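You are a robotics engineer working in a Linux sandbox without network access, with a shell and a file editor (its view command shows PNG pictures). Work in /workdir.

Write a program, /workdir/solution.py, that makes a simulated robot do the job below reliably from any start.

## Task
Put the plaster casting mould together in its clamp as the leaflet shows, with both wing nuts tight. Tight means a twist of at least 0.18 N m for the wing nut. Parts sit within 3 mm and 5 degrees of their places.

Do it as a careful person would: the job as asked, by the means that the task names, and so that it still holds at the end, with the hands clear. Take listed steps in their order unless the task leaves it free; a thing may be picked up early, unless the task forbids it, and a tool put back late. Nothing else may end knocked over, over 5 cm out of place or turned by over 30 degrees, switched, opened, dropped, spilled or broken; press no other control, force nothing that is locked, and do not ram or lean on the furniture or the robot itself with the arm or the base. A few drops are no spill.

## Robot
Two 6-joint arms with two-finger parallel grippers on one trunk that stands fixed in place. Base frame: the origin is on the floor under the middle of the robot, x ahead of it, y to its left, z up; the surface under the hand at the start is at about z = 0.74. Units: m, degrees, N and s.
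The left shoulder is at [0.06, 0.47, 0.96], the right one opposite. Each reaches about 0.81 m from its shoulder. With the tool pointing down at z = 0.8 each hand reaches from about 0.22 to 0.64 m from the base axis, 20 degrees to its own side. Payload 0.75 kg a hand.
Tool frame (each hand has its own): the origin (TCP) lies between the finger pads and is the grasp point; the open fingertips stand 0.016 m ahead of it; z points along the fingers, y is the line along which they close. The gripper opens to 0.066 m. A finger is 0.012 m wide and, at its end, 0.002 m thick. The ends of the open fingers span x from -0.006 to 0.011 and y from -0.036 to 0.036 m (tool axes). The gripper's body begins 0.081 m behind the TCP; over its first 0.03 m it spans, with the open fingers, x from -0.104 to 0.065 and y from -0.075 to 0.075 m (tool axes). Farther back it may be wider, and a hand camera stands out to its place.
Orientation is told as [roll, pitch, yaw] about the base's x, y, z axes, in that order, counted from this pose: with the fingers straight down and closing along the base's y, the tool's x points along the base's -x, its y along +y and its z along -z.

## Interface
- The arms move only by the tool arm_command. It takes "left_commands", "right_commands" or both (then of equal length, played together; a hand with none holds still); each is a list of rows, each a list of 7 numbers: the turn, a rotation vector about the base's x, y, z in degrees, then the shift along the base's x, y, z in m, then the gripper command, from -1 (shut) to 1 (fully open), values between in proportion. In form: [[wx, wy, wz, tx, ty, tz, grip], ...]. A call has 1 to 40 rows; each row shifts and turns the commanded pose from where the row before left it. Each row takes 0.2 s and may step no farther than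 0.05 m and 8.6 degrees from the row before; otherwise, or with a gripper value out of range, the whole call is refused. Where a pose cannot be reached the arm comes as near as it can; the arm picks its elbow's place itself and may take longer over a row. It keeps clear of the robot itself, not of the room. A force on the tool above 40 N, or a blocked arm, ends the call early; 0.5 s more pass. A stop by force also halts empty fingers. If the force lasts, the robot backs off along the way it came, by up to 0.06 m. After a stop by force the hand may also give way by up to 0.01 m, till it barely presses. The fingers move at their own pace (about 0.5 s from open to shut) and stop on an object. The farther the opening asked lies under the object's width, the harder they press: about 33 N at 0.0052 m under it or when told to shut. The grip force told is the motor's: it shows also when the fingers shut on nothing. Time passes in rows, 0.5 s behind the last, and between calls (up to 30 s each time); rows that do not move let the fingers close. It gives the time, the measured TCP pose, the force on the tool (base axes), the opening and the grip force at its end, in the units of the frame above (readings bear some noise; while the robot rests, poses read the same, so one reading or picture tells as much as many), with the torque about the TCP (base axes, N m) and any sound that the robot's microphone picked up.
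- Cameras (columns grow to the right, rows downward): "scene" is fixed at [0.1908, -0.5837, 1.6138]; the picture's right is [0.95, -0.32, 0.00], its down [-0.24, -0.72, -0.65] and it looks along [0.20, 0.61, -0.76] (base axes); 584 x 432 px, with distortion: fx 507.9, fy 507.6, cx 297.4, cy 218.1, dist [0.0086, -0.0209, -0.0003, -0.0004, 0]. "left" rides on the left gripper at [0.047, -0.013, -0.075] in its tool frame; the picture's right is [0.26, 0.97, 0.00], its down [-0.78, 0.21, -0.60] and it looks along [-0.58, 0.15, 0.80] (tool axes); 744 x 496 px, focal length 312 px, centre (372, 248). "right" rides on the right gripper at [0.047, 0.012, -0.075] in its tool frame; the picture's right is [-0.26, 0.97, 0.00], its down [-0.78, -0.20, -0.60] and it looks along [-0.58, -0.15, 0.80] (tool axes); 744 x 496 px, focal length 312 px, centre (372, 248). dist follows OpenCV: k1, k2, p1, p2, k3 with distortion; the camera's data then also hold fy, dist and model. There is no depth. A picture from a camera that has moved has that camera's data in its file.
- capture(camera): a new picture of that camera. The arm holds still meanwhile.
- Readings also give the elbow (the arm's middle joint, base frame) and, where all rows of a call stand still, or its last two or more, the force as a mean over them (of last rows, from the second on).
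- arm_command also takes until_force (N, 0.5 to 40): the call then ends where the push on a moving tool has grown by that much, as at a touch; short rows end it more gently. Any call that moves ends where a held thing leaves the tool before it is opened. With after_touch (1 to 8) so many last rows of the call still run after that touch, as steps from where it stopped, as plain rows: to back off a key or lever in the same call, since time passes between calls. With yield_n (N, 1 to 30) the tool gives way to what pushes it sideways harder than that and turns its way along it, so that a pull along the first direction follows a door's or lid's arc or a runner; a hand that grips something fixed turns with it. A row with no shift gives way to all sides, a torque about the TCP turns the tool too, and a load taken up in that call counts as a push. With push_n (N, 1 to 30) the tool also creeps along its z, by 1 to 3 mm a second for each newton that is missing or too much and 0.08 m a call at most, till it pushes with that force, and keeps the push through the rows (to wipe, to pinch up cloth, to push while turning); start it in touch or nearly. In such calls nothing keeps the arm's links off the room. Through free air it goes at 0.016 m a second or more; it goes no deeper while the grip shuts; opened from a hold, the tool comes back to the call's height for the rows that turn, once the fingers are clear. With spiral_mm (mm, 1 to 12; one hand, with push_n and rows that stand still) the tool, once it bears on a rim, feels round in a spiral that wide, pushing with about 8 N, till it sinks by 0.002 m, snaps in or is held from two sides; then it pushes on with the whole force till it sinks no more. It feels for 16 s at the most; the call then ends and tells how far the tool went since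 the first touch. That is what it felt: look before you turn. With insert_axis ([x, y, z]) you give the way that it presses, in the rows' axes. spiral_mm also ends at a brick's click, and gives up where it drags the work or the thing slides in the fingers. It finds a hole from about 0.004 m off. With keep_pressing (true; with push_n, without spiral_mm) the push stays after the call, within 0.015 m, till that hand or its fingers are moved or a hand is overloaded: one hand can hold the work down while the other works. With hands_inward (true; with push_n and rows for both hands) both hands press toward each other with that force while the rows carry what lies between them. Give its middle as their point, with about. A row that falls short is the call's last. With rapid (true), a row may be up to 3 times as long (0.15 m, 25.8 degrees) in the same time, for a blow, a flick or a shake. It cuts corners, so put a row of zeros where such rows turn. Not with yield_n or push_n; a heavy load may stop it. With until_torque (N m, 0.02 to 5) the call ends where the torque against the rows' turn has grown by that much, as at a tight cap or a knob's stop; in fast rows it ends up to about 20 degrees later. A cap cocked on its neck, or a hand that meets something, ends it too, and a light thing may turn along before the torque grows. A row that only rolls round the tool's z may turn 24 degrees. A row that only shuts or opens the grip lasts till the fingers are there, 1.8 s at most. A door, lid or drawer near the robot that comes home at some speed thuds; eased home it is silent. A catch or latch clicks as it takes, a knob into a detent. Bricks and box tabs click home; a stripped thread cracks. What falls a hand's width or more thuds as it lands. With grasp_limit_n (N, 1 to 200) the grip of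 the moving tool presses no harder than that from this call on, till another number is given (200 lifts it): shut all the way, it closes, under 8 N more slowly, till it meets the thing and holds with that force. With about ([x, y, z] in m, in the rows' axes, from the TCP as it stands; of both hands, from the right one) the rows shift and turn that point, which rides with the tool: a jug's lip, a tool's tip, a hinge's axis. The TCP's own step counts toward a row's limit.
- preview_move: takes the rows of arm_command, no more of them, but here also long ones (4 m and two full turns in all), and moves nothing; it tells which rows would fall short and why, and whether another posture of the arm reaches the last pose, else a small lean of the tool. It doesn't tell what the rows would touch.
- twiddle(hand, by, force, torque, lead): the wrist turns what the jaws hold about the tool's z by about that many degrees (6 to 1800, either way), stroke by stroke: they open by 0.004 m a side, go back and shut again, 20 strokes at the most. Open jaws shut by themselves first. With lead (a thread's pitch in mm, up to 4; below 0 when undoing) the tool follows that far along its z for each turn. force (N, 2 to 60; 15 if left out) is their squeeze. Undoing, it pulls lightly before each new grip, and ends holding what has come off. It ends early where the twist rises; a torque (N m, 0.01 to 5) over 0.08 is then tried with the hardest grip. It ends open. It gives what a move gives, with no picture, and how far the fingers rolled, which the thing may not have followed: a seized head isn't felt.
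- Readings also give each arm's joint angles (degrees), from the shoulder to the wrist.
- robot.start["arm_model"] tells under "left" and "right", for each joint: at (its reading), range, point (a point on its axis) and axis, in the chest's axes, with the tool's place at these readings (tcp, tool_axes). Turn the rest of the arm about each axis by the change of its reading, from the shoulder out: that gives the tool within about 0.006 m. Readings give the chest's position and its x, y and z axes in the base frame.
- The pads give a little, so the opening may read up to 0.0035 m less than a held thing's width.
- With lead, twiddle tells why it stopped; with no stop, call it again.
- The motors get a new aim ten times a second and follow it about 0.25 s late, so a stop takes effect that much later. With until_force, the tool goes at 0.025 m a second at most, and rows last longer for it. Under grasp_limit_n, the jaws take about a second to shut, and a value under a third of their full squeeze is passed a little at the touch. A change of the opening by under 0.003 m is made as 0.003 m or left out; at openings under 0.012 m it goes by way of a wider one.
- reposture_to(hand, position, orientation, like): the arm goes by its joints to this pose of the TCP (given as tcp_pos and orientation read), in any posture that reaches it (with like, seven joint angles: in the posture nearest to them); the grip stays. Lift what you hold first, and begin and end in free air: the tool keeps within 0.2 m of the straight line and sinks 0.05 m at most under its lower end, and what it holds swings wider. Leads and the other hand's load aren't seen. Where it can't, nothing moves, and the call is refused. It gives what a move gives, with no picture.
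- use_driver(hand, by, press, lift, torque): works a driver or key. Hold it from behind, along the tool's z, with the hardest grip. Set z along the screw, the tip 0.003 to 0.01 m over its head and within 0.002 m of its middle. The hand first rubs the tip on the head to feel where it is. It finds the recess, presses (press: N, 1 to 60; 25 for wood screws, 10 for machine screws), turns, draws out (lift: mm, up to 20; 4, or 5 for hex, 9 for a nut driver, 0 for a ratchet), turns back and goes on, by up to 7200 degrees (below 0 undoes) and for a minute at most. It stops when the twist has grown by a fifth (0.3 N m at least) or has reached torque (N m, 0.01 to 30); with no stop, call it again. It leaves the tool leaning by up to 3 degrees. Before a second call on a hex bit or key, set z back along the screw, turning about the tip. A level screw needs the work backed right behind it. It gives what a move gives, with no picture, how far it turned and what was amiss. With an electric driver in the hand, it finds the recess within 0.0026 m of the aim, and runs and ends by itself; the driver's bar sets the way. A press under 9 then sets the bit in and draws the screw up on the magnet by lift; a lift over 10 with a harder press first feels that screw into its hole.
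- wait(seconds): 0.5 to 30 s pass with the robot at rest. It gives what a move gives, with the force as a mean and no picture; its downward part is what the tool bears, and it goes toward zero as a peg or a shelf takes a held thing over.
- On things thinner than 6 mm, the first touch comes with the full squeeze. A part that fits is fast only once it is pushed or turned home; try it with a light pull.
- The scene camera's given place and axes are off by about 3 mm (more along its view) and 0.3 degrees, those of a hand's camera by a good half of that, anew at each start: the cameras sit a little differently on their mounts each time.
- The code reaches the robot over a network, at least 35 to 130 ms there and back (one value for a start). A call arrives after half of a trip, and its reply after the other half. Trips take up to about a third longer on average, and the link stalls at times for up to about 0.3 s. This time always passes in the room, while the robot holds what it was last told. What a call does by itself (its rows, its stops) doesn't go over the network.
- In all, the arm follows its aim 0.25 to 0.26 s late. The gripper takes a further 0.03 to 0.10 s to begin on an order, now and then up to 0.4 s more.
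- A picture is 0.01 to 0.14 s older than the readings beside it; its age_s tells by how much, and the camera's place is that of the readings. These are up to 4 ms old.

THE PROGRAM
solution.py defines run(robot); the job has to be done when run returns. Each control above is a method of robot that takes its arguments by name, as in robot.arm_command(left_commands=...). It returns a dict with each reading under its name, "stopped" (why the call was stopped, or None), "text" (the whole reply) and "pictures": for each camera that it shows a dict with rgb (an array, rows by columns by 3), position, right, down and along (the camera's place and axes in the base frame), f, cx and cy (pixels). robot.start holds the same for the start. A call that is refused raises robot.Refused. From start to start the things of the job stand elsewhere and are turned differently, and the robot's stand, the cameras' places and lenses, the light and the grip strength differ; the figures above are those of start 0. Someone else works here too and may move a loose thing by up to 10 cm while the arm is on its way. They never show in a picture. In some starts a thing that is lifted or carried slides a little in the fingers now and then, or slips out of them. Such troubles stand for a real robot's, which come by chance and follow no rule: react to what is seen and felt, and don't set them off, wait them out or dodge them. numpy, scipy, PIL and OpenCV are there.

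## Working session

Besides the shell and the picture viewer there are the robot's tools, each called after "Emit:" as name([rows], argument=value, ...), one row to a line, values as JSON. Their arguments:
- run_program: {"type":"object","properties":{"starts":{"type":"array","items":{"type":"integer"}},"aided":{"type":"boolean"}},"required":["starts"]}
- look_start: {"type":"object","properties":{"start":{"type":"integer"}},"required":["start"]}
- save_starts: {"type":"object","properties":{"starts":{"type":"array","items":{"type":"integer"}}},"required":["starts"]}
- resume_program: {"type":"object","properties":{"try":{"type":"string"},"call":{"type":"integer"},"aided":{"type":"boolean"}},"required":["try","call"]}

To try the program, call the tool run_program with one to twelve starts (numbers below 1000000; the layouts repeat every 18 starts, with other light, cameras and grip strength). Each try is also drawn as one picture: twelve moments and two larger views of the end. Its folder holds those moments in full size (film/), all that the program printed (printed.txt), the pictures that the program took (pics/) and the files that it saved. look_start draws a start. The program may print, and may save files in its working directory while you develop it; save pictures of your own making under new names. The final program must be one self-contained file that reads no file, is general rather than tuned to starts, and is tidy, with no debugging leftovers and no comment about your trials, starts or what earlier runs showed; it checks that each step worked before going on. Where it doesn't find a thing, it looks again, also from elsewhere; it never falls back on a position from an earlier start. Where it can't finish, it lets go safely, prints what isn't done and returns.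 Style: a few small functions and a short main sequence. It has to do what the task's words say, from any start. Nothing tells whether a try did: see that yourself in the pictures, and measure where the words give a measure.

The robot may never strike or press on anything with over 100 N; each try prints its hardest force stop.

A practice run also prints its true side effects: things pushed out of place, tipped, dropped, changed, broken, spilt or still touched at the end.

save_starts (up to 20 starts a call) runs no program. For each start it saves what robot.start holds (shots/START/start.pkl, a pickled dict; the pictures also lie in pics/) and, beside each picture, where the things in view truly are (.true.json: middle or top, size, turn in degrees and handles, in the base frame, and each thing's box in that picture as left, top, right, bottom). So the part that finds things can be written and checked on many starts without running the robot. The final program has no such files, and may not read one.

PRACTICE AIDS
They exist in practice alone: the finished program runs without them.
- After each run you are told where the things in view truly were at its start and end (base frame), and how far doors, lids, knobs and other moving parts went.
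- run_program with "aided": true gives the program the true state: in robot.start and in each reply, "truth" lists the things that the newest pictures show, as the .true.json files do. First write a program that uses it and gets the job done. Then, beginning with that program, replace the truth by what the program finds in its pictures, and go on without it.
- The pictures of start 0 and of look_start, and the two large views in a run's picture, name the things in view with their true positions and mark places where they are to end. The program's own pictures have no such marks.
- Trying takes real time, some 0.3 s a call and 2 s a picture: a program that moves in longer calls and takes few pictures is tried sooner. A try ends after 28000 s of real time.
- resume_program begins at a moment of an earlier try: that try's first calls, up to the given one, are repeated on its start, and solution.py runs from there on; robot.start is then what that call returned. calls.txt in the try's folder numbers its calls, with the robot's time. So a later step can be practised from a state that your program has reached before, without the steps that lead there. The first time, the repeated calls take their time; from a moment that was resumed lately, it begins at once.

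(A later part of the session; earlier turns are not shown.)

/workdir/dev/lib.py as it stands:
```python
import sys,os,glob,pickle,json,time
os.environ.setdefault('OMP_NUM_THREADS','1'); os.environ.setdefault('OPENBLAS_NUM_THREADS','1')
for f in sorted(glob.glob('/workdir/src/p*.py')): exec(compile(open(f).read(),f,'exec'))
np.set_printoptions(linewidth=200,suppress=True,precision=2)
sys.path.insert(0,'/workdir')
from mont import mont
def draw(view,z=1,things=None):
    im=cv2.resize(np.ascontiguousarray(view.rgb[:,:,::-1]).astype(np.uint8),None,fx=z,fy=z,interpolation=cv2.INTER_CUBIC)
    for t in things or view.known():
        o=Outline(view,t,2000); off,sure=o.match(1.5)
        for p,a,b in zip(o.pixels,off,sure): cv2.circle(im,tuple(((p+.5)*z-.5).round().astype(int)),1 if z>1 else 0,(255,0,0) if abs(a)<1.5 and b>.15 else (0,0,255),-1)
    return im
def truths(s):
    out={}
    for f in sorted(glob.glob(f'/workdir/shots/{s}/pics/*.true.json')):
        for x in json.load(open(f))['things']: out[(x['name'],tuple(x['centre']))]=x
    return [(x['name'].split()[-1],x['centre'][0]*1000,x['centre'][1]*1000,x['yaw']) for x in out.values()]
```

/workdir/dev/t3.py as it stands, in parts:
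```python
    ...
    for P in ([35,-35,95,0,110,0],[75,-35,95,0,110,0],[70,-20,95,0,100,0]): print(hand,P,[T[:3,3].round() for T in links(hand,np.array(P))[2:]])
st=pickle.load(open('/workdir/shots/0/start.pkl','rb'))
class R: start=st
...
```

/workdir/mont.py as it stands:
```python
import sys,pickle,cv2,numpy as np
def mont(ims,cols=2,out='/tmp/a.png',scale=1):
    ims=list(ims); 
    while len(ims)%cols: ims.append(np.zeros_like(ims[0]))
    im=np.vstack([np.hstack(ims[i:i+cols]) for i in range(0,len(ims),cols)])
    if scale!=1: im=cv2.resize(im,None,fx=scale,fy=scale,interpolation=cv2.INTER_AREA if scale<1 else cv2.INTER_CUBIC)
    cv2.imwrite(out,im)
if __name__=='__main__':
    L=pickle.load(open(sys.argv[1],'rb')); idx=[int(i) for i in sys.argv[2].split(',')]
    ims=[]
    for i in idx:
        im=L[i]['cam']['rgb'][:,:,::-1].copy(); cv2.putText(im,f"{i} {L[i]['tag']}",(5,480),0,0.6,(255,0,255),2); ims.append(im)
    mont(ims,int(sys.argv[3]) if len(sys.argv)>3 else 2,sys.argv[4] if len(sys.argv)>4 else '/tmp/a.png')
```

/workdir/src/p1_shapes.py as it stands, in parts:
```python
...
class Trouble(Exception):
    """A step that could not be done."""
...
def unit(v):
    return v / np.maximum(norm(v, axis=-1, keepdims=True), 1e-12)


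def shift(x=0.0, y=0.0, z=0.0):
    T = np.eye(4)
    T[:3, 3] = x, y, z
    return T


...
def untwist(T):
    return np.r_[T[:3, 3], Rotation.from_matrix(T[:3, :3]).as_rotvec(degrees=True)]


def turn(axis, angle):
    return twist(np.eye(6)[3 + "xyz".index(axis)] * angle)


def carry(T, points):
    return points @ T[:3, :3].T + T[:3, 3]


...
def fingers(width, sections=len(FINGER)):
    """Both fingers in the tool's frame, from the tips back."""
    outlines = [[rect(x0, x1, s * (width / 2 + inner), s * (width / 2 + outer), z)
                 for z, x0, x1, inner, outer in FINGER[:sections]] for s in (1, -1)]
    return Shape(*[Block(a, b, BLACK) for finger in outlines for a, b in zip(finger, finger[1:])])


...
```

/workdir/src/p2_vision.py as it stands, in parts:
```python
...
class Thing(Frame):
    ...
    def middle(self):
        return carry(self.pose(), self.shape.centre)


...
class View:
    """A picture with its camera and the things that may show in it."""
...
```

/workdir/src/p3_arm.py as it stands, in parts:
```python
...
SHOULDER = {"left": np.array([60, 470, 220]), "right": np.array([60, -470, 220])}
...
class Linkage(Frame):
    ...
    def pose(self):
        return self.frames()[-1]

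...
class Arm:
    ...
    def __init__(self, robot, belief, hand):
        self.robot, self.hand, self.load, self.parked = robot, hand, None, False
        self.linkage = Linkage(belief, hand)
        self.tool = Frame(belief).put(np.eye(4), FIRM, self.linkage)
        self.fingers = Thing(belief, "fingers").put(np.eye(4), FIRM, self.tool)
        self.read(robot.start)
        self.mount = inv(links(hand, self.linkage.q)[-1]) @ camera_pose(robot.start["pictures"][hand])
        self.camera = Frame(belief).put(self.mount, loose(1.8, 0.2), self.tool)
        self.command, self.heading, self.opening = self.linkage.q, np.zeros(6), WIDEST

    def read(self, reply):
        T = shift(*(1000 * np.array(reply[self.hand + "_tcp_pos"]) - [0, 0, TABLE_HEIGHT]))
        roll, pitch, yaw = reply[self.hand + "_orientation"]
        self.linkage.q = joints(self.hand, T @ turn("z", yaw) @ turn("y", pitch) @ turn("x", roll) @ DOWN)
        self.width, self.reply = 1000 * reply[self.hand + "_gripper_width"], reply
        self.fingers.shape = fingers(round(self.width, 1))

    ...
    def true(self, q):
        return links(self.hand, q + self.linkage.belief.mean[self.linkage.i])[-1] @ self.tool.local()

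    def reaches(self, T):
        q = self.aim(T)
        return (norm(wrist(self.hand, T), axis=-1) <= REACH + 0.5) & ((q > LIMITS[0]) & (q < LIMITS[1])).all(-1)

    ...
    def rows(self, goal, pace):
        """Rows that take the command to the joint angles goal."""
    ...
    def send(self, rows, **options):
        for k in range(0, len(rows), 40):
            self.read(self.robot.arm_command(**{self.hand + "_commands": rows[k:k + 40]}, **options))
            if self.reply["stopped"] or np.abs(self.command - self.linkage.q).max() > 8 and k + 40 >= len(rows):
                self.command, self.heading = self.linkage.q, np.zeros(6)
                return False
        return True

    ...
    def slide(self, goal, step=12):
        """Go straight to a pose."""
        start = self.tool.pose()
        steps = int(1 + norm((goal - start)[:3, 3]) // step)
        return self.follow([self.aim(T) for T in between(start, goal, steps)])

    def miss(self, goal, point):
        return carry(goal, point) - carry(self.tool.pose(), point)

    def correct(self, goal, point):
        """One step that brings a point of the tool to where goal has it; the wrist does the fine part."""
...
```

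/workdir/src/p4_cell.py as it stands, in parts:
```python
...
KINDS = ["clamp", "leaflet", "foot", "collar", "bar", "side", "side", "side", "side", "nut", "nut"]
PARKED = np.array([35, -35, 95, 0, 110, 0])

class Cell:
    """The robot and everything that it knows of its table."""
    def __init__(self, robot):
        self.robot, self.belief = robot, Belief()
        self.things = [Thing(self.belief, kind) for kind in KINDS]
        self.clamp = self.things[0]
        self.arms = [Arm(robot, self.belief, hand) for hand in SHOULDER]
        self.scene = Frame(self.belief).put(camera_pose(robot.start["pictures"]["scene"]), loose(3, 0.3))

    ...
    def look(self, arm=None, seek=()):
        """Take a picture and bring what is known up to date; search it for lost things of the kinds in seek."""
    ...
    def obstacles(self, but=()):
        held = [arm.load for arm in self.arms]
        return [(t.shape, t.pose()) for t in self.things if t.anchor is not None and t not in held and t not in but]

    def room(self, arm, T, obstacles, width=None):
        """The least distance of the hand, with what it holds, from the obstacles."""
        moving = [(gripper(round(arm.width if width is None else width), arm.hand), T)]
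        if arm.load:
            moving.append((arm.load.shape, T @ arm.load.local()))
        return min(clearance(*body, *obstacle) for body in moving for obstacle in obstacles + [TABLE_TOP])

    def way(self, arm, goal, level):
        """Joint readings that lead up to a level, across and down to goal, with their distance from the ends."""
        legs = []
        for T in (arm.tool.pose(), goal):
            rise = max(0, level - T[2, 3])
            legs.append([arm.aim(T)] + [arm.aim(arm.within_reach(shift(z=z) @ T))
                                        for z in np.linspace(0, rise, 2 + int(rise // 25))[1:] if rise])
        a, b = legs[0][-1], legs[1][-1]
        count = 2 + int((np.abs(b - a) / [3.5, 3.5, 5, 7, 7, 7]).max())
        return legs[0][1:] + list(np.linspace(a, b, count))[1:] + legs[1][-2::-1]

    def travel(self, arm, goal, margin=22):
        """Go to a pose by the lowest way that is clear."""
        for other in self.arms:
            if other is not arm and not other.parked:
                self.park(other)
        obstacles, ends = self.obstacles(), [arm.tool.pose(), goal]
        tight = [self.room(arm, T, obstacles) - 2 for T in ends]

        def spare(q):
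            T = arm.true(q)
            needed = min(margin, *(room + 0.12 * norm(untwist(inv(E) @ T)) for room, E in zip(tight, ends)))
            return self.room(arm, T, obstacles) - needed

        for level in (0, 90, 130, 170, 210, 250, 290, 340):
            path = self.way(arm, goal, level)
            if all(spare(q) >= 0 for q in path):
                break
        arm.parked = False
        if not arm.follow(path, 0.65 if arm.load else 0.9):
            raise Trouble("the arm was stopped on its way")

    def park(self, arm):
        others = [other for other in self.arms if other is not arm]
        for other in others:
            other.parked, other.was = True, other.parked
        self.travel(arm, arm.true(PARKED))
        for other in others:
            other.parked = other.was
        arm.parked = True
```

```bash
cd /workdir; python - <<'E'
s=open('src/p4_cell.py').read()
s=s.replace('''        for other in self.arms:
            if other is not arm and not other.parked:
                self.park(other)
''','').replace("        arm.parked = False\n","").replace("PARKED = np.array([35, -35, 95, 0, 110, 0])","PARKED = np.array([65, -20, 105, 0, 95, 0])")
s=s.replace("with their distance from the ends","").replace("down to goal, \"\"\"","down to goal.\"\"\"")
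s=s[:s.index("    def park(self")]+'''    def park(self, but=None):
        for arm in self.arms:
            if arm is not but and np.abs(arm.linkage.q - PARKED).max() > 5:
                self.travel(arm, arm.true(PARKED))

    def look_at(self, arm, point, distance, roll=0, tilt=0, seek=()):
        """Look at a point from above, with the point clear of the fingers."""
        self.park(but=arm)
        away = point - SHOULDER[arm.hand]
        aimed = carry(arm.mount, distance * unit(np.array([0, -0.3, 1])))
        for lean in range(tilt, 70, 5):
            T = (shift(*point) @ turn("z", np.degrees(np.arctan2(away[1], away[0]))) @ turn("y", -lean)
                 @ turn("z", roll) @ DOWN @ shift(*-aimed))
            if arm.reaches(T) and self.room(arm, T, self.obstacles()) > 25:
                self.travel(arm, T)
                return self.look(arm, seek)
        return None

    def nearest_arm(self, point):
        return min(self.arms, key=lambda arm: norm(SHOULDER[arm.hand] - point))

    def find(self, things):
        """Look for lost things: with the scene camera, then with the hands all over the table."""
        kinds = {thing.kind for thing in things}
        spots = [np.array([x, y, 0]) for y in (-150, -400, 100, 350, 550) for x in (400, 620)]
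        if any(thing.lost for thing in things):
            self.park()
            self.look(seek=kinds)
        for spot in spots:
            if any(thing.lost for thing in things):
                self.look_at(self.nearest_arm(spot), spot, 330, seek=kinds)

    def survey(self):
        """Find the clamp, calibrate both arms on it, and find the parts."""
        self.park()
        self.look(seek=KINDS)
        self.find([self.clamp])
        if self.clamp.lost:
            raise Trouble("the clamp was not found")
        for arm in self.arms:
            good = 0
            for distance, roll, tilt in ((380, 0, 0), (320, 50, 0), (300, -50, 20), (350, 90, 0), (330, -20, 10)):
                if good < 3 and self.look_at(arm, self.clamp.pose()[:3, 3], distance, roll, tilt, seek=KINDS):
                    good += (self.clamp.score or 0) >= TRUSTED
        self.find(self.things[2:])
'''
open('src/p4_cell.py','w').write(s)
s=open('src/p3_arm.py').read()
s=s.replace("self.robot, self.hand, self.load, self.parked = robot, hand, None, False","self.robot, self.hand, self.load = robot, hand, None")
open('src/p3_arm.py','w').write(s)
E
cat > dev/tail.py <<'E'

# ======== development only
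import pickle, time, os, sys, traceback
np.set_printoptions(linewidth=200, suppress=True, precision=1)
DBG = dict(n=0, calls=0, cell=None, t0=time.time(), truth=None)
def frames_of(c): return c.things + [f for a in c.arms for f in (a.linkage, a.tool, a.fingers, a.camera)] + [c.scene]
def snapshot(c):
    F = frames_of(c); ix = lambda f: None if f is None else F.index(f)
    enc = lambda v: ('frame', ix(v)) if isinstance(v, Frame) else v
    keep = lambda o, skip: {k: enc(v) for k, v in vars(o).items() if k not in skip}
    return dict(mean=c.belief.mean.copy(), cov=c.belief.cov.copy(), frames=[keep(f, ('belief', 'shape')) for f in F],
                arms=[keep(a, ('robot', 'reply')) for a in c.arms])
def restore(c, s):
    F = frames_of(c); dec = lambda v: F[v[1]] if isinstance(v, tuple) and len(v) == 2 and isinstance(v[0], str) and v[0] == 'frame' else v
    c.belief.mean, c.belief.cov = s['mean'].copy(), s['cov'].copy()
    for o, d in list(zip(F, s['frames'])) + list(zip(c.arms, s['arms'])): vars(o).update({k: dec(v) for k, v in d.items()})
    for a in c.arms: a.fingers.shape = fingers(round(a.width, 1))
def say(*a): print('[%d %.0fs]' % (DBG['calls'], DBG.get('time', 0)), *a, flush=True)
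def mark(name):
    pickle.dump(snapshot(DBG['cell']), open('mark_%d.pkl' % DBG['calls'], 'wb')); say('MARK', name)
class Spy:
    def __init__(s, r): s.r, s.start, s.Refused = r, r.start, getattr(r, 'Refused', Exception)
    def __getattr__(s, name):
        def call(**k):
            DBG['calls'] += 1; out = getattr(s.r, name)(**k)
            if 'time_s' in out: DBG['time'] = out['time_s']
            if out.get('truth'): DBG['truth'] = out['truth']
            if name == 'capture': DBG['pic'] = out['pictures'][k['camera']]
            else:
                if out.get('stopped'): say('STOPPED', out['stopped'])
                for l in out['text'].split('\n'):
                    if any(w in l.lower() for w in ('sound', 'short', 'heard')): say('TEXT', l[:200])
            return out
        return call
_look = Cell.look
def look_dbg(self, arm=None, seek=()):
    before = snapshot(self); t = time.process_time()
    pre = arm and arm.camera.pose()
    view = _look(self, arm, seek); DBG['n'] += 1
    pickle.dump(dict(pic=DBG['pic'], before=before, after=snapshot(self), hand=arm and arm.hand, seek=list(seek), truth=DBG['truth']), open('look_%03d.pkl' % DBG['n'], 'wb'))
    say('look', DBG['n'], arm.hand if arm else 'scene', ' '.join('%s%s' % (t.kind[:2], '?' if t.lost else '') + ('%.0f' % (t.score * 100) if t.score is not None else '') for t in self.things if t.score is not None or t.lost),
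        '' if not arm else 'jump %s' % untwist(inv(pre) @ arm.camera.pose()), '%.1fs' % (time.process_time() - t))
    return view
Cell.look = look_dbg
def start_cell(robot, resume=None, calls=0):
    robot = Spy(robot); DBG['calls'] = calls
    if resume: robot.start = pickle.load(open('/workdir/shots/0/start.pkl', 'rb'))
    c = DBG['cell'] = Cell(robot)
    if resume: restore(c, pickle.load(open(resume, 'rb')))
    return c
E
cat > build.py <<'E'
import sys,glob
parts=[open(f).read() for f in sorted(glob.glob('/workdir/src/p*.py'))]
if len(sys.argv)>1: parts+=[open('/workdir/dev/tail.py').read()]+[open('/workdir/dev/'+a).read() for a in sys.argv[1:]]
src=''.join(parts); compile(src,'solution.py','exec'); open('/workdir/solution.py','w').write(src); print(src.count('\n'),'lines')
E
cat >> dev/lib.py <<'E'
exec(compile(open('/workdir/dev/tail.py').read(),'tail.py','exec'))
def rundir(r): return glob.glob('/workdir/runs/%03d_*'%int(r))[0]
class Replay:
    def __init__(s): s.start=pickle.load(open('/workdir/shots/0/start.pkl','rb')); s.pic=None
    def capture(s,camera): return {'pictures':{camera:s.pic}}
def load(r,n,when='after'):
    d=pickle.load(open(rundir(r)+'/look_%03d.pkl'%n,'rb')); R=Replay(); R.pic=d['pic']; c=Cell(R); restore(c,d[when])
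    arm={a.hand:a for a in c.arms}.get(d['hand'])
    v=View(d['pic'],arm.camera if arm else c.scene,c.things+([arm.fingers] if arm else []))
    return c,arm,v,d
E
cat > dev/show.py <<'E'
from lib import *
# show.py run n,n,n [cols] [zoom x0 y0 x1 y1] [raw]
a=sys.argv[1:]; raw='raw' in a; a=[x for x in a if x!='raw']; ims=[]
for n in a[1].split(','):
    r,n=n.split(':') if ':' in n else (a[0],n)
    c,arm,v,d=load(r,int(n)); z=int(a[3]) if len(a)>3 else 1
    im=cv2.resize(np.ascontiguousarray(v.rgb[:,:,::-1]).astype(np.uint8),None,fx=z,fy=z,interpolation=cv2.INTER_CUBIC) if raw else draw(v,z)
    im=cv2.copyMakeBorder(im,0,496*z-im.shape[0],0,744*z-im.shape[1],0)
    if len(a)>4: x0,y0,x1,y1=[int(k)*z for k in a[4:8]]; im=im[y0:y1,x0:x1].copy()
    cv2.putText(im,'%s:%s'%(r,n),(5,im.shape[0]-8),0,0.7,(255,0,255),2); ims.append(im)
mont(ims,int(a[2]) if len(a)>2 else 2)
E
cat > dev/e1.py <<'E'
def run(robot):
    c=start_cell(robot); c.survey(); mark('surveyed')
    for a in c.arms: say(a.hand,'offsets',c.belief.mean[a.linkage.i],np.sqrt(np.diag(c.belief.cov))[a.linkage.i],'mount',c.belief.mean[a.camera.i])
    for t in c.things: say(t.kind,t.lost,t.anchor is not None and (t.middle(),untwist(t.pose())[5]))
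    for a in c.arms:
        c.park(but=a); p=np.array([430,200 if a.hand=='left' else -200,200.])
        for k,(d,tilt) in enumerate([((0,0,0),0),((40,0,-20),20),((80,-30,-20),30),((80,-30,-25),30),((78,-26,-25),30)]):
            T=shift(*(p+d))@turn('z',-40 if a.hand=='left' else 40)@turn('y',-tilt)@DOWN
            (c.travel(a,T) if k<3 else a.slide(T)); tr=[a.miss(T,np.zeros(3))]
            for i in range(5): a.correct(T,np.zeros(3)); tr.append(a.miss(T,np.zeros(3)))
            say(*tr,untwist(inv(T)@a.tool.pose())[3:])
E
python build.py e1.py
```

```text
926 lines
```

Emit:
run_program(starts=[0], aided=true)

```text
start 0: the program ran to its end; ended at 110 s after 79 calls; force stops 0; side effects: none; picture: runs/009_start0/film.png
truly, at the start (base frame, m): mould foot middle [0.335, 0.266, 0.754], turned 130.0 degrees; mould side middle [0.441, -0.287, 0.775], turned 176.0 degrees; mould side middle [0.316, -0.048, 0.775], turned -31.0 degrees; mould side middle [0.613, 0.074, 0.775], turned 25.0 degrees; mould side middle [0.619, -0.157, 0.775], turned -78.0 degrees; pouring collar middle [0.369, 0.452, 0.751], turned 80.0 degrees; clamp bar middle [0.518, 0.3, 0.746], turned 78.0 degrees; wing nut middle [0.555, -0.333, 0.75], turned -33.0 degrees; wing nut middle [0.357, -0.148, 0.75], turned 101.0 degrees
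truly, at the end (base frame, m): mould foot middle [0.335, 0.266, 0.754], turned 130.0 degrees; mould side middle [0.441, -0.287, 0.775], turned 176.0 degrees; mould side middle [0.316, -0.048, 0.775], turned -31.0 degrees; mould side middle [0.613, 0.074, 0.775], turned 25.0 degrees; mould side middle [0.619, -0.157, 0.775], turned -78.0 degrees; pouring collar middle [0.369, 0.452, 0.751], turned 80.0 degrees; clamp bar middle [0.518, 0.3, 0.746], turned 78.0 degrees; wing nut middle [0.555, -0.333, 0.75], turned -33.0 degrees; wing nut middle [0.357, -0.148, 0.75], turned 101.0 degrees; leaflet middle [0.806, -0.007, 0.873], turned -97.0 degrees
(np.diag(c.belief.cov))[a.linkage.i],'mount',c.belief.mean[a.camera.i])
[18 53s] left offsets [-0.3 -0.3 -0.   0.5  0.9  0.2] [0.2 0.3 0.6 0.2 0.3 0.3] mount [-1.3 -0.6  4.3  0.3  0.1 -0. ]
[18 53s] right offsets [-1.1 -0.5  0.7  2.8  0.2 -4.2] [0.2 0.4 0.7 0.2 0.4 0.3] mount [ 0.9  1.8  2.3 -0.   0.  -0. ]
[18 53s] clamp False (array([484.6,  -0.1,  72.3]), np.float64(0.45524401277572085))
[18 53s] leaflet False (array([794.2,   2. , 128.5]), np.float64(-6.529039802758256))
[18 53s] foot False (array([333.3, 264.5,  14.5]), np.float64(40.778115539975516))
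[18 53s] collar False (array([366.8, 449.2,  11. ]), np.float64(80.46325846873331))
[18 53s] bar False (array([514.9, 299.4,   6. ]), np.float64(168.64602340437906))
[18 53s] side False (array([ 620.9, -156.5,   35. ]), np.float64(102.31101141331798))
[18 53s] side False (array([ 442.5, -288.1,   35. ]), np.float64(-4.115005456405944))
[18 53s] side False (array([612.9,  74.8,  35. ]), np.float64(-153.90573064790763))
[18 53s] side False (array([316.6, -49. ,  35. ]), np.float64(149.66224851746134))
[18 53s] nut False (array([ 557.7, -333.3,   10.1]), np.float64(57.423281814963524))
[18 53s] nut False (array([ 357.7, -149.4,   10.2]), np.float64(11.316553279880846))
[24 60s] [10.9  2.1 11. ] [-0.1  0.4  0.4] [-1.3 -0.5 -2.5] [ 0.6  0.6 -2.9] [-1.8  1.2 -3. ] [ 0.4 -1.7 -3.3] [ 0.1  0.2 -0.4]
[30 66s] [ 1.5  1.2 -0. ] [-0.7  0.1 -0.4] [ 0.1  0.4 -0.3] [ 0.2 -0.  -0.2] [ 0.6 -0.5 -0. ] [-1.7 -0.1 -0.7] [-0.1 -0.5 -0.4]
[36 70s] [ 4.  -2.7  5.9] [-1.2  1.  -1.6] [-1.2  1.7  0.3] [ 0.8 -1.   1.7] [ 1.  -0.4  0.1] [-0.7  1.3 -1.3] [ 0.3 -0.5 -0.6]
[42 75s] [-1.6 -0.6 -3.5] [1.4 0.8 0.9] [ 0.3 -0.1  2.9] [0.9 0.  3.6] [-0.2  1.3  1.2] [ 1.  -0.5  2.1] [-0.4  0.5  1.3]
[48 80s] [-3.6  2.  -6.1] [-0.3  0.2 -2.9] [ 1.6 -1.2  0.1] [ 2.  -1.6  4. ] [ 0.2 -0.6  1.4] [-1.   1.9 -1. ] [ 0.3 -0.9 -0.4]
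[55 90s] [ 8.4  5.8 11.2] [-1.1 -0.6 -0.6] [-4.2 -2.6 -1.2] [-0.3 -0.4 -1.1] [ 0.5 -0.  -0.6] [ 0.5 -0.  -0.6] [-0.3 -0.1 -0.3]
[61 96s] [ 2.3 -3.  -0.6] [ 0.4 -0.2  0.6] [1.9 2.6 3.5] [1.5 0.6 2.5] [-2.5  0.7  0.6] [-1.2  1.2  0.2] [ 0.2 -0.2  0. ]
[67 100s] [-0.2 -2.3 -2.6] [ 0.2 -1.5 -1.3] [ 0.7  0.1 -0.1] [0.5 1.5 0.5] [ 0.3 -0.8 -0.4] [-1.   0.4 -0.7] [ 0.6 -0.4 -0.9]
[73 105s] [ 0.2 -1.6 -1.3] [0.3 1.5 1.4] [-0.3 -1.3  0.1] [0.1 0.7 0.7] [ 0.  -0.1 -0.2] [ 0.  -0.  -0.4] [ 0.1  0.1 -0.4]
[79 110s] [-0.3 -0.5 -0.8] [ 0.2 -0.7 -0.7] [ 0.3 -0.5 -0.6] [ 0.3 -1.2 -0.8] [ 0.2  0.2 -0.7] [-0.3  1.1 -0.7] [ 0.7  0.3 -0.3]
```

```bash
cd /workdir; head -30 runs/009_start0/printed.txt | cut -c1-200; ls -la --time-style=full-iso runs/009_start0 | head -30; head -30 runs/009_start0/calls.txt | cut -c1-150
cat > dev/e2.py <<'E'
def run(robot):
    c=start_cell(robot); out=[]
    for a in c.arms:
        p=np.array([500,100 if a.hand=='left' else -100,190.])
        T=shift(*p)@turn('z',-40 if a.hand=='left' else 40)@turn('y',-25)@DOWN
        c.park(but=a); c.travel(a,T)
        def go(d,tag):
            a.send(a.rows(a.command+d,1)); out.append((a.hand,tag,a.command.copy(),a.linkage.q.copy(),np.array(a.reply[a.hand+'_joint angles'])[[0,1,3,4,5,6]],a.reply[a.hand+'_contact_force'],a.reply[a.hand+'_torque'],a.reply['time_s'],a.tool.pose()[:3,3]))
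        for k in range(12): go(np.zeros(6),'rest')
        for j in (3,4,0,2,1):
            s=0.2 if j!=1 else 0.4
            for d in [s]*6+[-s]*8+[s]*2: go(np.eye(6)[j]*d,'j%d'%j)
    pickle.dump(out,open('h.pkl','wb'))
E
python build.py e2.py
```

```text
[3 6s] look 1 scene cl84 le74 fo89 co98 ba86 si99 si99 si97 si91 nu85 nu85  15.3s
[5 25s] look 2 left cl94 le74 ba57 si94 si95 si92 nu78 nu95 jump [-2.3  1.2  1.   1.   0.2 -0.4] 0.9s
[7 28s] look 3 left cl95 le74 fo99 ba?39 si100 si95 nu91 jump [ 0.2 -0.1  0.7 -0.2 -0.1  0.1] 1.1s
[9 33s] look 4 left cl84 le74 ba? si94 si100 si97 nu71 nu90 jump [-2.1 -2.5 -2.5 -0.   0.3 -0. ] 0.6s
[12 40s] look 5 right cl89 le74 ba75 si80 si88 jump [-5.9  0.1 -0.7  0.9  3.9 -1.2] 0.8s
[14 43s] look 6 right cl91 le74 fo99 co85 ba80 si100 si97 si99 jump [ 2.5 -0.2 -0.9  0.1 -0.1 -0.1] 1.0s
[16 48s] look 7 right cl97 le74 ba?49 si100 si91 nu88 jump [ 0.2  2.3  2.3  0.2 -0.2  0.1] 1.5s
[18 53s] look 8 scene cl84 le74 fo92 co99 ba88 si99 si99 si97 si98 nu87 nu82  0.5s
[18 53s] MARK surveyed
solution.py:918: RuntimeWarning: invalid value encountered in sqrt
  for a in c.arms: say(a.hand,'offsets',c.belief.mean[a.linkage.i],np.sqrt(np.diag(c.belief.cov))[a.linkage.i],'mount',c.belief.mean[a.camera.i])
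[18 53s] left offsets [-0.3 -0.3 -0.   0.5  0.9  0.2] [0.2 0.3 0.6 0.2 0.3 0.3] mount [-1.3 -0.6  4.3  0.3  0.1 -0. ]
[18 53s] right offsets [-1.1 -0.5  0.7  2.8  0.2 -4.2] [0.2 0.4 0.7 0.2 0.4 0.3] mount [ 0.9  1.8  2.3 -0.   0.  -0. ]
[18 53s] clamp False (array([484.6,  -0.1,  72.3]), np.float64(0.45524401277572085))
[18 53s] leaflet False (array([794.2,   2. , 128.5]), np.float64(-6.529039802758256))
[18 53s] foot False (array([333.3, 264.5,  14.5]), np.float64(40.778115539975516))
[18 53s] collar False (array([366.8, 449.2,  11. ]), np.float64(80.46325846873331))
[18 53s] bar False (array([514.9, 299.4,   6. ]), np.float64(168.64602340437906))
[18 53s] side False (array([ 620.9, -156.5,   35. ]), np.float64(102.31101141331798))
[18 53s] side False (array([ 442.5, -288.1,   35. ]), np.float64(-4.115005456405944))
[18 53s] side False (array([612.9,  74.8,  35. ]), np.float64(-153.90573064790763))
[18 53s] side False (array([316.6, -49. ,  35. ]), np.float64(149.66224851746134))
[18 53s] nut False (array([ 557.7, -333.3,   10.1]), np.float64(57.423281814963524))
[18 53s] nut False (array([ 357.7, -149.4,   10.2]), np.float64(11.316553279880846))
[24 60s] [10.9  2.1 11. ] [-0.1  0.4  0.4] [-1.3 -0.5 -2.5] [ 0.6  0.6 -2.9] [-1.8  1.2 -3. ] [ 0.4 -1.7 -3.3] [ 0.1  0.2 -0.4]
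[30 66s] [ 1.5  1.2 -0. ] [-0.7  0.1 -0.4] [ 0.1  0.4 -0.3] [ 0.2 -0.  -0.2] [ 0.6 -0.5 -0. ] [-1.7 -0.1 -0.7] [-0.1 -0.5 -0.4]
[36 70s] [ 4.  -2.7  5.9] [-1.2  1.  -1.6] [-1.2  1.7  0.3] [ 0.8 -1.   1.7] [ 1.  -0.4  0.1] [-0.7  1.3 -1.3] [ 0.3 -0.5 -0.6]
[42 75s] [-1.6 -0.6 -3.5] [1.4 0.8 0.9] [ 0.3 -0.1  2.9] [0.9 0.  3.6] [-0.2  1.3  1.2] [ 1.  -0.5  2.1] [-0.4  0.5  1.3]
[48 80s] [-3.6  2.  -6.1] [-0.3  0.2 -2.9] [ 1.6 -1.2  0.1] [ 2.  -1.6  4. ] [ 0.2 -0.6  1.4] [-1.   1.9 -1. ] [ 0.3 -0.9 -0.4]
[55 90s] [ 8.4  5.8 11.2] [-1.1 -0.6 -0.6] [-4.2 -2.6 -1.2] [-0.3 -0.4 -1.1] [ 0.5 -0.  -0.6] [ 0.5 -0.  -0.6] [-0.3 -0.1 -0.3]
total 11356
drwxr-xr-x 4 agent agent    4096 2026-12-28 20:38:37.511375735 +0000 .
drwxr-xr-x 9 agent agent    4096 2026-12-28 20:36:52.235371887 +0000 ..
-rw-r--r-- 1 agent agent    1707 1970-01-01 00:00:00.000000000 +0000 calls.txt
drwxr-xr-x 2 agent agent    4096 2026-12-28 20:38:37.487375734 +0000 film
-rw-r--r-- 1 agent agent 1349831 1970-01-01 00:00:00.000000000 +0000 film.png
-rw-r--r-- 1 agent agent  996635 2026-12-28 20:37:12.683866116 +0000 look_001.pkl
-rw-r--r-- 1 agent agent 1347389 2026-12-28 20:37:24.744920027 +0000 look_002.pkl
-rw-r--r-- 1 agent agent 1347494 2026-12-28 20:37:28.167798523 +0000 look_003.pkl
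-rw-r--r-- 1 agent agent 1347482 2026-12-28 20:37:32.933259459 +0000 look_004.pkl
-rw-r--r-- 1 agent agent 1347293 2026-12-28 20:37:39.756992712 +0000 look_005.pkl
-rw-r--r-- 1 agent agent 1347292 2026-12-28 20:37:43.245506544 +0000 look_006.pkl
-rw-r--r-- 1 agent agent 1347481 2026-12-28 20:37:48.359838289 +0000 look_007.pkl
-rw-r--r-- 1 agent agent  996966 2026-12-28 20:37:52.226954229 +0000 look_008.pkl
-rw-r--r-- 1 agent agent  121001 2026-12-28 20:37:52.228406719 +0000 mark_18.pkl
drwxr-xr-x 2 agent agent    4096 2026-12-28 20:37:51.705783850 +0000 pics
-rw-r--r-- 1 agent agent    3422 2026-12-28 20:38:31.191795976 +0000 printed.txt
-rw-r--r-- 1 agent agent   44745 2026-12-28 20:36:52.242391044 +0000 solution.py
1 2.4 s arm_command
2 5.5 s arm_command
3 5.6 s capture
4 24.7 s arm_command
5 24.7 s capture
6 27.8 s arm_command
7 27.8 s capture
8 32.6 s arm_command
9 32.7 s capture
10 36.5 s arm_command
11 40.2 s arm_command
12 40.3 s capture
13 43.2 s arm_command
14 43.3 s capture
15 48.0 s arm_command
16 48.1 s capture
17 52.9 s arm_command
18 53.0 s capture
19 56.7 s arm_command
20 57.4 s arm_command
21 58.2 s arm_command
22 58.9 s arm_command
23 59.7 s arm_command
24 60.4 s arm_command
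25 62.0 s arm_command
26 62.7 s arm_command
27 63.6 s arm_command
28 64.3 s arm_command
29 65.1 s arm_command
30 65.8 s arm_command
928 lines
```

Emit:
run_program(starts=[18], aided=true)

```text
start 18: the program ran to its end; ended at 158 s after 188 calls; force stops 0; side effects: none; picture: runs/010_start18/film.png
truly, at the start (base frame, m): mould foot middle [0.335, 0.266, 0.754], turned 130.0 degrees; mould side middle [0.44, -0.287, 0.775], turned 176.0 degrees; mould side middle [0.316, -0.048, 0.775], turned -31.0 degrees; mould side middle [0.613, 0.074, 0.775], turned 25.0 degrees; mould side middle [0.619, -0.157, 0.775], turned -78.0 degrees; pouring collar middle [0.369, 0.451, 0.751], turned 80.0 degrees; clamp bar middle [0.518, 0.3, 0.746], turned 78.0 degrees; wing nut middle [0.555, -0.334, 0.75], turned -33.0 degrees; wing nut middle [0.357, -0.148, 0.75], turned 101.0 degrees
truly, at the end (base frame, m): mould foot middle [0.335, 0.266, 0.754], turned 130.0 degrees; mould side middle [0.44, -0.287, 0.775], turned 176.0 degrees; mould side middle [0.316, -0.048, 0.775], turned -31.0 degrees; mould side middle [0.613, 0.074, 0.775], turned 25.0 degrees; mould side middle [0.619, -0.157, 0.775], turned -78.0 degrees; pouring collar middle [0.369, 0.451, 0.751], turned 80.0 degrees; clamp bar middle [0.518, 0.3, 0.746], turned 78.0 degrees; wing nut middle [0.555, -0.334, 0.75], turned -33.0 degrees; wing nut middle [0.357, -0.148, 0.75], turned 101.0 degrees; leaflet middle [0.806, -0.007, 0.873], turned -97.0 degrees
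```

```bash
cd /workdir; python -c "
import pickle,glob,numpy as np
np.set_printoptions(linewidth=200,suppress=True,precision=2,sign=' ',floatmode='fixed')
H=pickle.load(open(sorted(glob.glob('runs/*/h.pkl'))[-1],'rb'))
H=[h for h in H if h[0]=='left']
for h in H: print(h[1],h[2]-H[0][2],h[3]-H[0][2],(h[8]-H[0][8]).round(1),h[5])
" | sed 's/0\././g'
```

```text
rest [ .00  .00  .00  .00  .00  .00] [-.34 -.34  .97  1.23 -.02 -1.01] [ .00  .00  .00] [-.6, .9, .5]
rest [ .00  .00  .00  .00  .00  .00] [-.34 -.33  .98  1.23 -.04 -1.01] [-.00  .00 -.10] [-.5, .0, .7]
rest [ .00  .00  .00  .00  .00  .00] [-.34 -.32  .99  1.23 -.05 -1.01] [-.00  .00 -.20] [-.7, .9, 1.3]
rest [ .00  .00  .00  .00  .00  .00] [-.34 -.33  1.02  1.24 -.08 -1.02] [-.00  .10 -.30] [-1.7, 1.0, 1.1]
rest [ .00  .00  .00  .00  .00  .00] [-.34 -.32  1.03  1.24 -.09 -1.02] [-.00  .10 -.40] [-1.7, .9, 1.0]
rest [ .00  .00  .00  .00  .00  .00] [-.34 -.32  1.04  1.24 -.11 -1.02] [-.00  .10 -.50] [.4, .6, 1.0]
rest [ .00  .00  .00  .00  .00  .00] [-.35 -.33  1.07  1.24 -.13 -1.03] [-.00  .20 -.60] [-1.5, -.1, 1.2]
rest [ .00  .00  .00  .00  .00  .00] [-.36 -.33  1.10  1.25 -.16 -1.04] [-.00  .30 -.70] [-.9, 1.2, 1.4]
rest [ .00  .00  .00  .00  .00  .00] [-.36 -.33  1.11  1.25 -.17 -1.04] [-.00  .30 -.80] [-1.9, -.2, .9]
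rest [ .00  .00  .00  .00  .00  .00] [-.36 -.27  1.00  1.25 -.02 -1.04] [ .00  .30 -.90] [-1.6, .9, .8]
rest [ .00  .00  .00  .00  .00  .00] [-.36 -.26  1.01  1.25 -.04 -1.04] [-.00  .30 -1.00] [-1.4, .4, 1.5]
rest [ .00  .00  .00  .00  .00  .00] [-.36 -.25  1.02  1.25 -.06 -1.04] [-.00  .30 -1.10] [-1.0, .4, -.7]
j3 [ .00  .00  .00  .20  .00  .00] [-.36 -.25  1.02  1.25 -.06 -1.04] [-.00  .30 -1.10] [-.7, .0, 1.1]
j3 [ .00  .00  .00  .40  .00  .00] [-.37 -.28  1.10  1.26 -.31 -1.06] [ .40  .10 -1.00] [.0, .7, .5]
j3 [ .00  .00  .00  .60  .00  .00] [-.34 -.21  .99  2.03 -.38 -1.08] [-.60 -2.20 -.90] [1.2, -.5, 1.4]
j3 [ .00  .00  .00  .80  .00  .00] [-.38 -.20  1.00  2.18 -.39 -1.21] [-.60 -2.20 -1.00] [.0, -.9, .9]
j3 [ .00  .00  .00  1.00  .00  .00] [-.38 -.22  1.06  2.18 -.42 -1.22] [-.70 -2.10 -1.10] [-1.8, 1.1, -.1]
j3 [ .00  .00  .00  1.20  .00  .00] [-.37 -.21  1.03  2.45  .10 -1.18] [-2.40 -1.80 -1.70] [-4.3, 4.0, -.2]
j3 [ .00  .00  .00  1.00  .00  .00] [-.39 -.21  1.03  2.60  .10 -1.30] [-2.50 -1.90 -1.70] [-2.9, 2.6, .7]
j3 [ .00  .00  .00  .80  .00  .00] [-.41 -.19  1.04  2.41 -.44 -1.30] [-.80 -2.40 -1.30] [-.5, .1, .8]
j3 [ .00  .00  .00  .60  .00  .00] [-.36 -.18  1.02  2.17 -.13 -1.18] [-1.40 -1.70 -1.70] [-1.6, 1.8, .7]
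j3 [ .00  .00  .00  .40  .00  .00] [-.38 -.23  1.15  1.53 -.30 -1.25] [-.20 -.20 -1.80] [-.1, .2, 1.0]
j3 [ .00  .00  .00  .20  .00  .00] [-.41 -.16  1.03  1.75 -.15 -1.32] [-.40 -.50 -1.90] [-1.2, .2, .7]
j3 [ .00  .00  .00  .00  .00  .00] [-.42 -.18  1.05  1.75 -.16 -1.33] [-.40 -.40 -1.90] [-1.5, .5, .1]
j3 [ .00  .00  .00 -.20  .00  .00] [-.37 -.15  1.02  1.02 -.25 -1.18] [ .90  .50 -1.80] [.3, -.1, 1.3]
j3 [ .00  .00  .00 -.40  .00  .00] [-.38 -.14  .99  1.03 -.24 -1.19] [ 1.00  .50 -1.80] [.5, -.7, .6]
j3 [ .00  .00  .00 -.20  .00  .00] [-.37 -.15  1.03  1.02 -.27 -1.18] [ .90  .50 -1.90] [.4, .0, .6]
j3 [ .00  .00  .00  .00  .00  .00] [-.38 -.17  1.08  1.02 -.30 -1.19] [ .80  .60 -2.00] [-1.9, .9, -.1]
j4 [ .00  .00  .00  .00  .20  .00] [-.40 -.13  1.06  1.32 -.01 -1.21] [-.20  .70 -2.60] [.0, 1.1, .1]
j4 [ .00  .00  .00  .00  .40  .00] [-.39 -.14  1.09  1.31 -.04 -1.20] [-.30  .70 -2.70] [-.3, .5, .6]
j4 [ .00  .00  .00  .00  .60  .00] [-.43 -.14  1.10  1.47 -.05 -1.34] [-.30  .70 -2.80] [2.9, -2.1, .5]
j4 [ .00  .00  .00  .00  .80  .00] [-.39 -.15  1.09  1.42  .78 -1.26] [-2.50  2.10 -3.70] [-2.5, 2.2, .0]
j4 [ .00  .00  .00  .00  1.00  .00] [-.40 -.17  1.11  1.43  .77 -1.27] [-2.50  2.20 -3.70] [-1.3, 1.0, .2]
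j4 [ .00  .00  .00  .00  1.20  .00] [-.40 -.16  1.12  1.43  .75 -1.27] [-2.50  2.20 -3.80] [1.9, -1.8, 1.7]
j4 [ .00  .00  .00  .00  1.00  .00] [-.40 -.15  1.13  1.43  .74 -1.27] [-2.50  2.20 -3.90] [2.5, -1.8, 1.7]
j4 [ .00  .00  .00  .00  .80  .00] [-.40 -.16  1.15  1.42  .82 -1.27] [-2.80  2.40 -4.10] [-2.6, 2.9, -1.6]
j4 [ .00  .00  .00  .00  .60  .00] [-.40 -.15  1.14  1.43  .52 -1.28] [-2.00  1.80 -3.70] [-1.1, .9, .6]
j4 [ .00  .00  .00  .00  .40  .00] [-.42 -.08  1.06  1.45  .34 -1.31] [-1.20  1.30 -3.60] [.3, -.6, .0]
j4 [ .00  .00  .00  .00  .20  .00] [-.42 -.08  1.06  1.45  .34 -1.31] [-1.20  1.30 -3.60] [-2.6, .7, .0]
j4 [ .00  .00  .00  .00  .00  .00] [-.42 -.17  1.15  1.47 -.27 -1.33] [-.00  .30 -2.50] [-.2, -.4, 1.0]
j4 [ .00  .00  .00  .00 -.20  .00] [-.43 -.15  1.13  1.47 -.26 -1.34] [ .10  .30 -2.50] [.0, -1.1, 1.4]
j4 [ .00  .00  .00  .00 -.40  .00] [-.41 -.14  1.12  1.46 -.16 -1.32] [-.20  .40 -2.70] [-4.9, 4.0, .0]
j4 [ .00  .00  .00  .00 -.20  .00] [-.42 -.14  1.09  1.46 -.14 -1.33] [-.10  .40 -2.60] [-1.2, 2.5, 1.0]
j4 [ .00  .00  .00  .00  .00  .00] [-.42 -.14  1.11  1.46 -.25 -1.33] [ .10  .20 -2.50] [-1.1, .3, .3]
j0 [ .20  .00  .00  .00  .00  .00] [-.42 -.15  1.15  1.47 -.39 -1.34] [ .30  .10 -2.50] [1.3, -.5, 1.2]
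j0 [ .40  .00  .00  .00  .00  .00] [-.39 -.15  1.17  1.45 -.41 -1.30] [ .10 -.10 -2.60] [-.8, .5, .4]
j0 [ .60  .00  .00  .00  .00  .00] [-.12 -.12  1.15  1.41 -.42 -1.21] [-1.50 -2.20 -2.80] [-.7, .3, .1]
j0 [ .80  .00  .00  .00  .00  .00] [ .13 -.10  1.18  1.45 -.47 -1.28] [-3.10 -4.10 -3.10] [-.3, .2, .0]
j0 [ 1.00  .00  .00  .00  .00  .00] [ .38 -.06  1.01  1.41 -.24 -1.20] [-4.70 -6.00 -2.70] [.1, .7, .4]
j0 [ 1.20  .00  .00  .00  .00  .00] [ .44 -.02  .98  1.43 -.24 -1.25] [-5.00 -6.60 -2.90] [-.3, .7, .4]
j0 [ 1.00  .00  .00  .00  .00  .00] [ .46 -.02  .99  1.53 -.26 -1.48] [-5.30 -6.90 -3.00] [-.7, .3, .3]
j0 [ .80  .00  .00  .00  .00  .00] [ .46 -.02  .99  1.53 -.26 -1.48] [-5.30 -6.90 -3.00] [-1.7, 1.5, 1.0]
j0 [ .60  .00  .00  .00  .00  .00] [ .43 -.02  1.02  1.49 -.28 -1.39] [-5.10 -6.60 -3.10] [-2.0, 1.0, -.2]
j0 [ .40  .00  .00  .00  .00  .00] [ .18 -.07  1.10  1.52 -.31 -1.46] [-3.70 -4.60 -3.10] [-.8, 1.5, -.2]
j0 [ .20  .00  .00  .00  .00  .00] [-.09 -.07  1.11  1.50 -.23 -1.41] [-2.20 -2.30 -3.30] [-2.4, 2.3, -.3]
j0 [ .00  .00  .00  .00  .00  .00] [-.23 -.05  1.12  1.52 -.25 -1.47] [-1.30 -1.30 -3.50] [-1.7, .0, .0]
j0 [-.20  .00  .00  .00  .00  .00] [-.37 -.07  1.11  1.54 -.12 -1.52] [-.70 -.00 -3.40] [-2.7, 1.6, -1.1]
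j0 [-.40  .00  .00  .00  .00  .00] [-.67 -.04  1.05  1.54  .01 -1.52] [ 1.10  2.40 -3.50] [-1.3, .0, .6]
j0 [-.20  .00  .00  .00  .00  .00] [-.69 -.04  1.05  1.55  .01 -1.54] [ 1.20  2.50 -3.50] [-2.9, 2.1, -.2]
j0 [ .00  .00  .00  .00  .00  .00] [-.69 -.06  1.10  1.50 -.03 -1.41] [ 1.20  2.70 -3.60] [-3.1, 4.7, -.5]
j2 [ .00  .00  .20  .00  .00  .00] [-.68 -.08  1.16  1.50 -.26 -1.41] [ 1.50  2.30 -3.40] [2.3, -1.6, .0]
j2 [ .00  .00  .40  .00  .00  .00] [-.67 -.07  1.43  1.50 -.64 -1.41] [ 1.40  2.30 -4.70] [3.0, -2.2, 1.7]
j2 [ .00  .00  .60  .00  .00  .00] [-.56  .00  1.36  1.28 -.45 -1.34] [ .80  2.10 -5.30] [2.8, -1.4, 1.3]
j2 [ .00  .00  .80  .00  .00  .00] [-.53 -.06  1.48  1.12 -.11 -1.20] [-.40  3.20 -5.90] [1.6, -.1, .7]
j2 [ .00  .00  1.00  .00  .00  .00] [-.53 -.00  1.66  1.12 -.15 -1.20] [-1.00  3.70 -7.60] [2.2, -2.0, 1.5]
j2 [ .00  .00  1.20  .00  .00  .00] [-.51 -.02  2.24  1.11 -.62 -1.19] [ -2.10   4.40 -1.50] [3.7, -2.9, 1.6]
j2 [ .00  .00  1.00  .00  .00  .00] [-.51  .02  2.21  1.11 -.42 -1.18] [ -2.50   4.70 -1.90] [-.4, .8, 1.4]
j2 [ .00  .00  .80  .00  .00  .00] [-.50 -.05  2.30  1.10 -.34 -1.18] [ -3.00   5.10 -1.90] [-1.1, 1.4, .1]
j2 [ .00  .00  .60  .00  .00  .00] [-.50 -.06  2.23  1.10 -.16 -1.17] [ -3.20   5.20 -1.60] [-3.3, 2.2, -.4]
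j2 [ .00  .00  .40  .00  .00  .00] [-.53  .02  1.67  1.16  .12 -1.32] [-1.80  4.20 -8.20] [-2.9, 3.6, -.7]
j2 [ .00  .00  .20  .00  .00  .00] [-.54 -.06  1.62  1.17 -.05 -1.34] [-1.10  3.70 -6.90] [-3.5, 3.1, -.3]
j2 [ .00  .00  .00  .00  .00  .00] [-.52 -.03  1.49  1.17 -.15 -1.32] [-.50  3.00 -6.20] [-2.7, 3.2, -1.2]
j2 [ .00  .00 -.20  .00  .00  .00] [-.52 -.05  1.19  1.16 -.03 -1.31] [ .30  2.30 -4.30] [-5.1, 3.8, -.8]
j2 [ .00  .00 -.40  .00  .00  .00] [-.51 -.00  1.02  1.16 -.01 -1.30] [ .80  1.80 -3.70] [-4.3, 3.8, -1.1]
j2 [ .00  .00 -.20  .00  .00  .00] [-.49  .04  .91  1.16 -.13 -1.28] [ 1.40  1.10 -3.20] [-.8, 1.9, .6]
j2 [ .00  .00  .00  .00  .00  .00] [-.48  .02  .93  1.15 -.15 -1.27] [ 1.30  1.10 -3.20] [-1.1, 1.8, .1]
j1 [ .00  .40  .00  .00  .00  .00] [-.47  .05  .94  1.16 -.38 -1.27] [ 1.80  .60 -3.20] [-1.5, 1.0, 1.2]
j1 [ .00  .80  .00  .00  .00  .00] [-.50  .31  1.12  1.16 -.32 -1.31] [ 1.00  1.60 -7.00] [-2.7, 1.6, .8]
j1 [ .00  1.20  .00  .00  .00  .00] [-.49  .72  1.00  1.15 -.30 -1.29] [  1.10   1.40 -1.30] [-1.6, 2.4, 1.7]
j1 [ .00  1.60  .00  .00  .00  .00] [-.48  1.09  1.02  1.14 -.40 -1.27] [  .90   1.40 -14.00] [-1.0, 1.3, 1.6]
j1 [ .00  2.00  .00  .00  .00  .00] [-.49  1.45  1.10  1.15 -.53 -1.29] [  .80   1.70 -17.90] [-.6, 1.4, 1.9]
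j1 [ .00  2.40  .00  .00  .00  .00] [-.46  1.89  1.09  1.12 -.37 -1.25] [ -.10   2.10 -22.50] [-2.3, 2.4, 1.3]
j1 [ .00  2.00  .00  .00  .00  .00] [-.46  1.98  1.02  1.11 -.09 -1.24] [ -.60   2.50 -23.30] [-1.2, 2.4, -.2]
j1 [ .00  1.60  .00  .00  .00  .00] [-.46  2.00  .98  1.11 -.16 -1.23] [ -.30   2.20 -23.10] [1.5, -1.9, -.4]
j1 [ .00  1.20  .00  .00  .00  .00] [-.46  2.02  .92  1.10  .38 -1.23] [ -1.40   3.20 -23.60] [-.6, .8, -1.0]
j1 [ .00  .80  .00  .00  .00  .00] [-.44  1.95  .90  1.11 -.14 -1.22] [ -.10   1.90 -22.20] [5.0, -4.4, -1.5]
j1 [ .00  .40  .00  .00  .00  .00] [-.42  1.74  .85  1.10  .12 -1.19] [ -.50   2.00 -2.10] [1.9, -1.2, -3.5]
j1 [ .00  .00  .00  .00  .00  .00] [-.46  .97  .97  1.13 -.33 -1.25] [  .90   1.20 -12.60] [7.0, -4.2, -1.2]
j1 [ .00 -.40  .00  .00  .00  .00] [-.43  .66  .92  1.12 -.27 -1.21] [ 1.00  .80 -9.30] [6.6, -4.8, -.8]
j1 [ .00 -.80  .00  .00  .00  .00] [-.45  .40  .99  1.13 -.18 -1.24] [ .80  1.20 -7.30] [3.1, -3.1, -1.2]
j1 [ .00 -.40  .00  .00  .00  .00] [-.43  .41  .94  1.11  .16 -1.20] [-.00  1.60 -7.50] [-1.1, .9, -2.6]
j1 [ .00  .00  .00  .00  .00  .00] [-.46  .33  1.04  1.14 -.26 -1.25] [ .90  1.20 -6.80] [1.0, -1.1, -.2]
```

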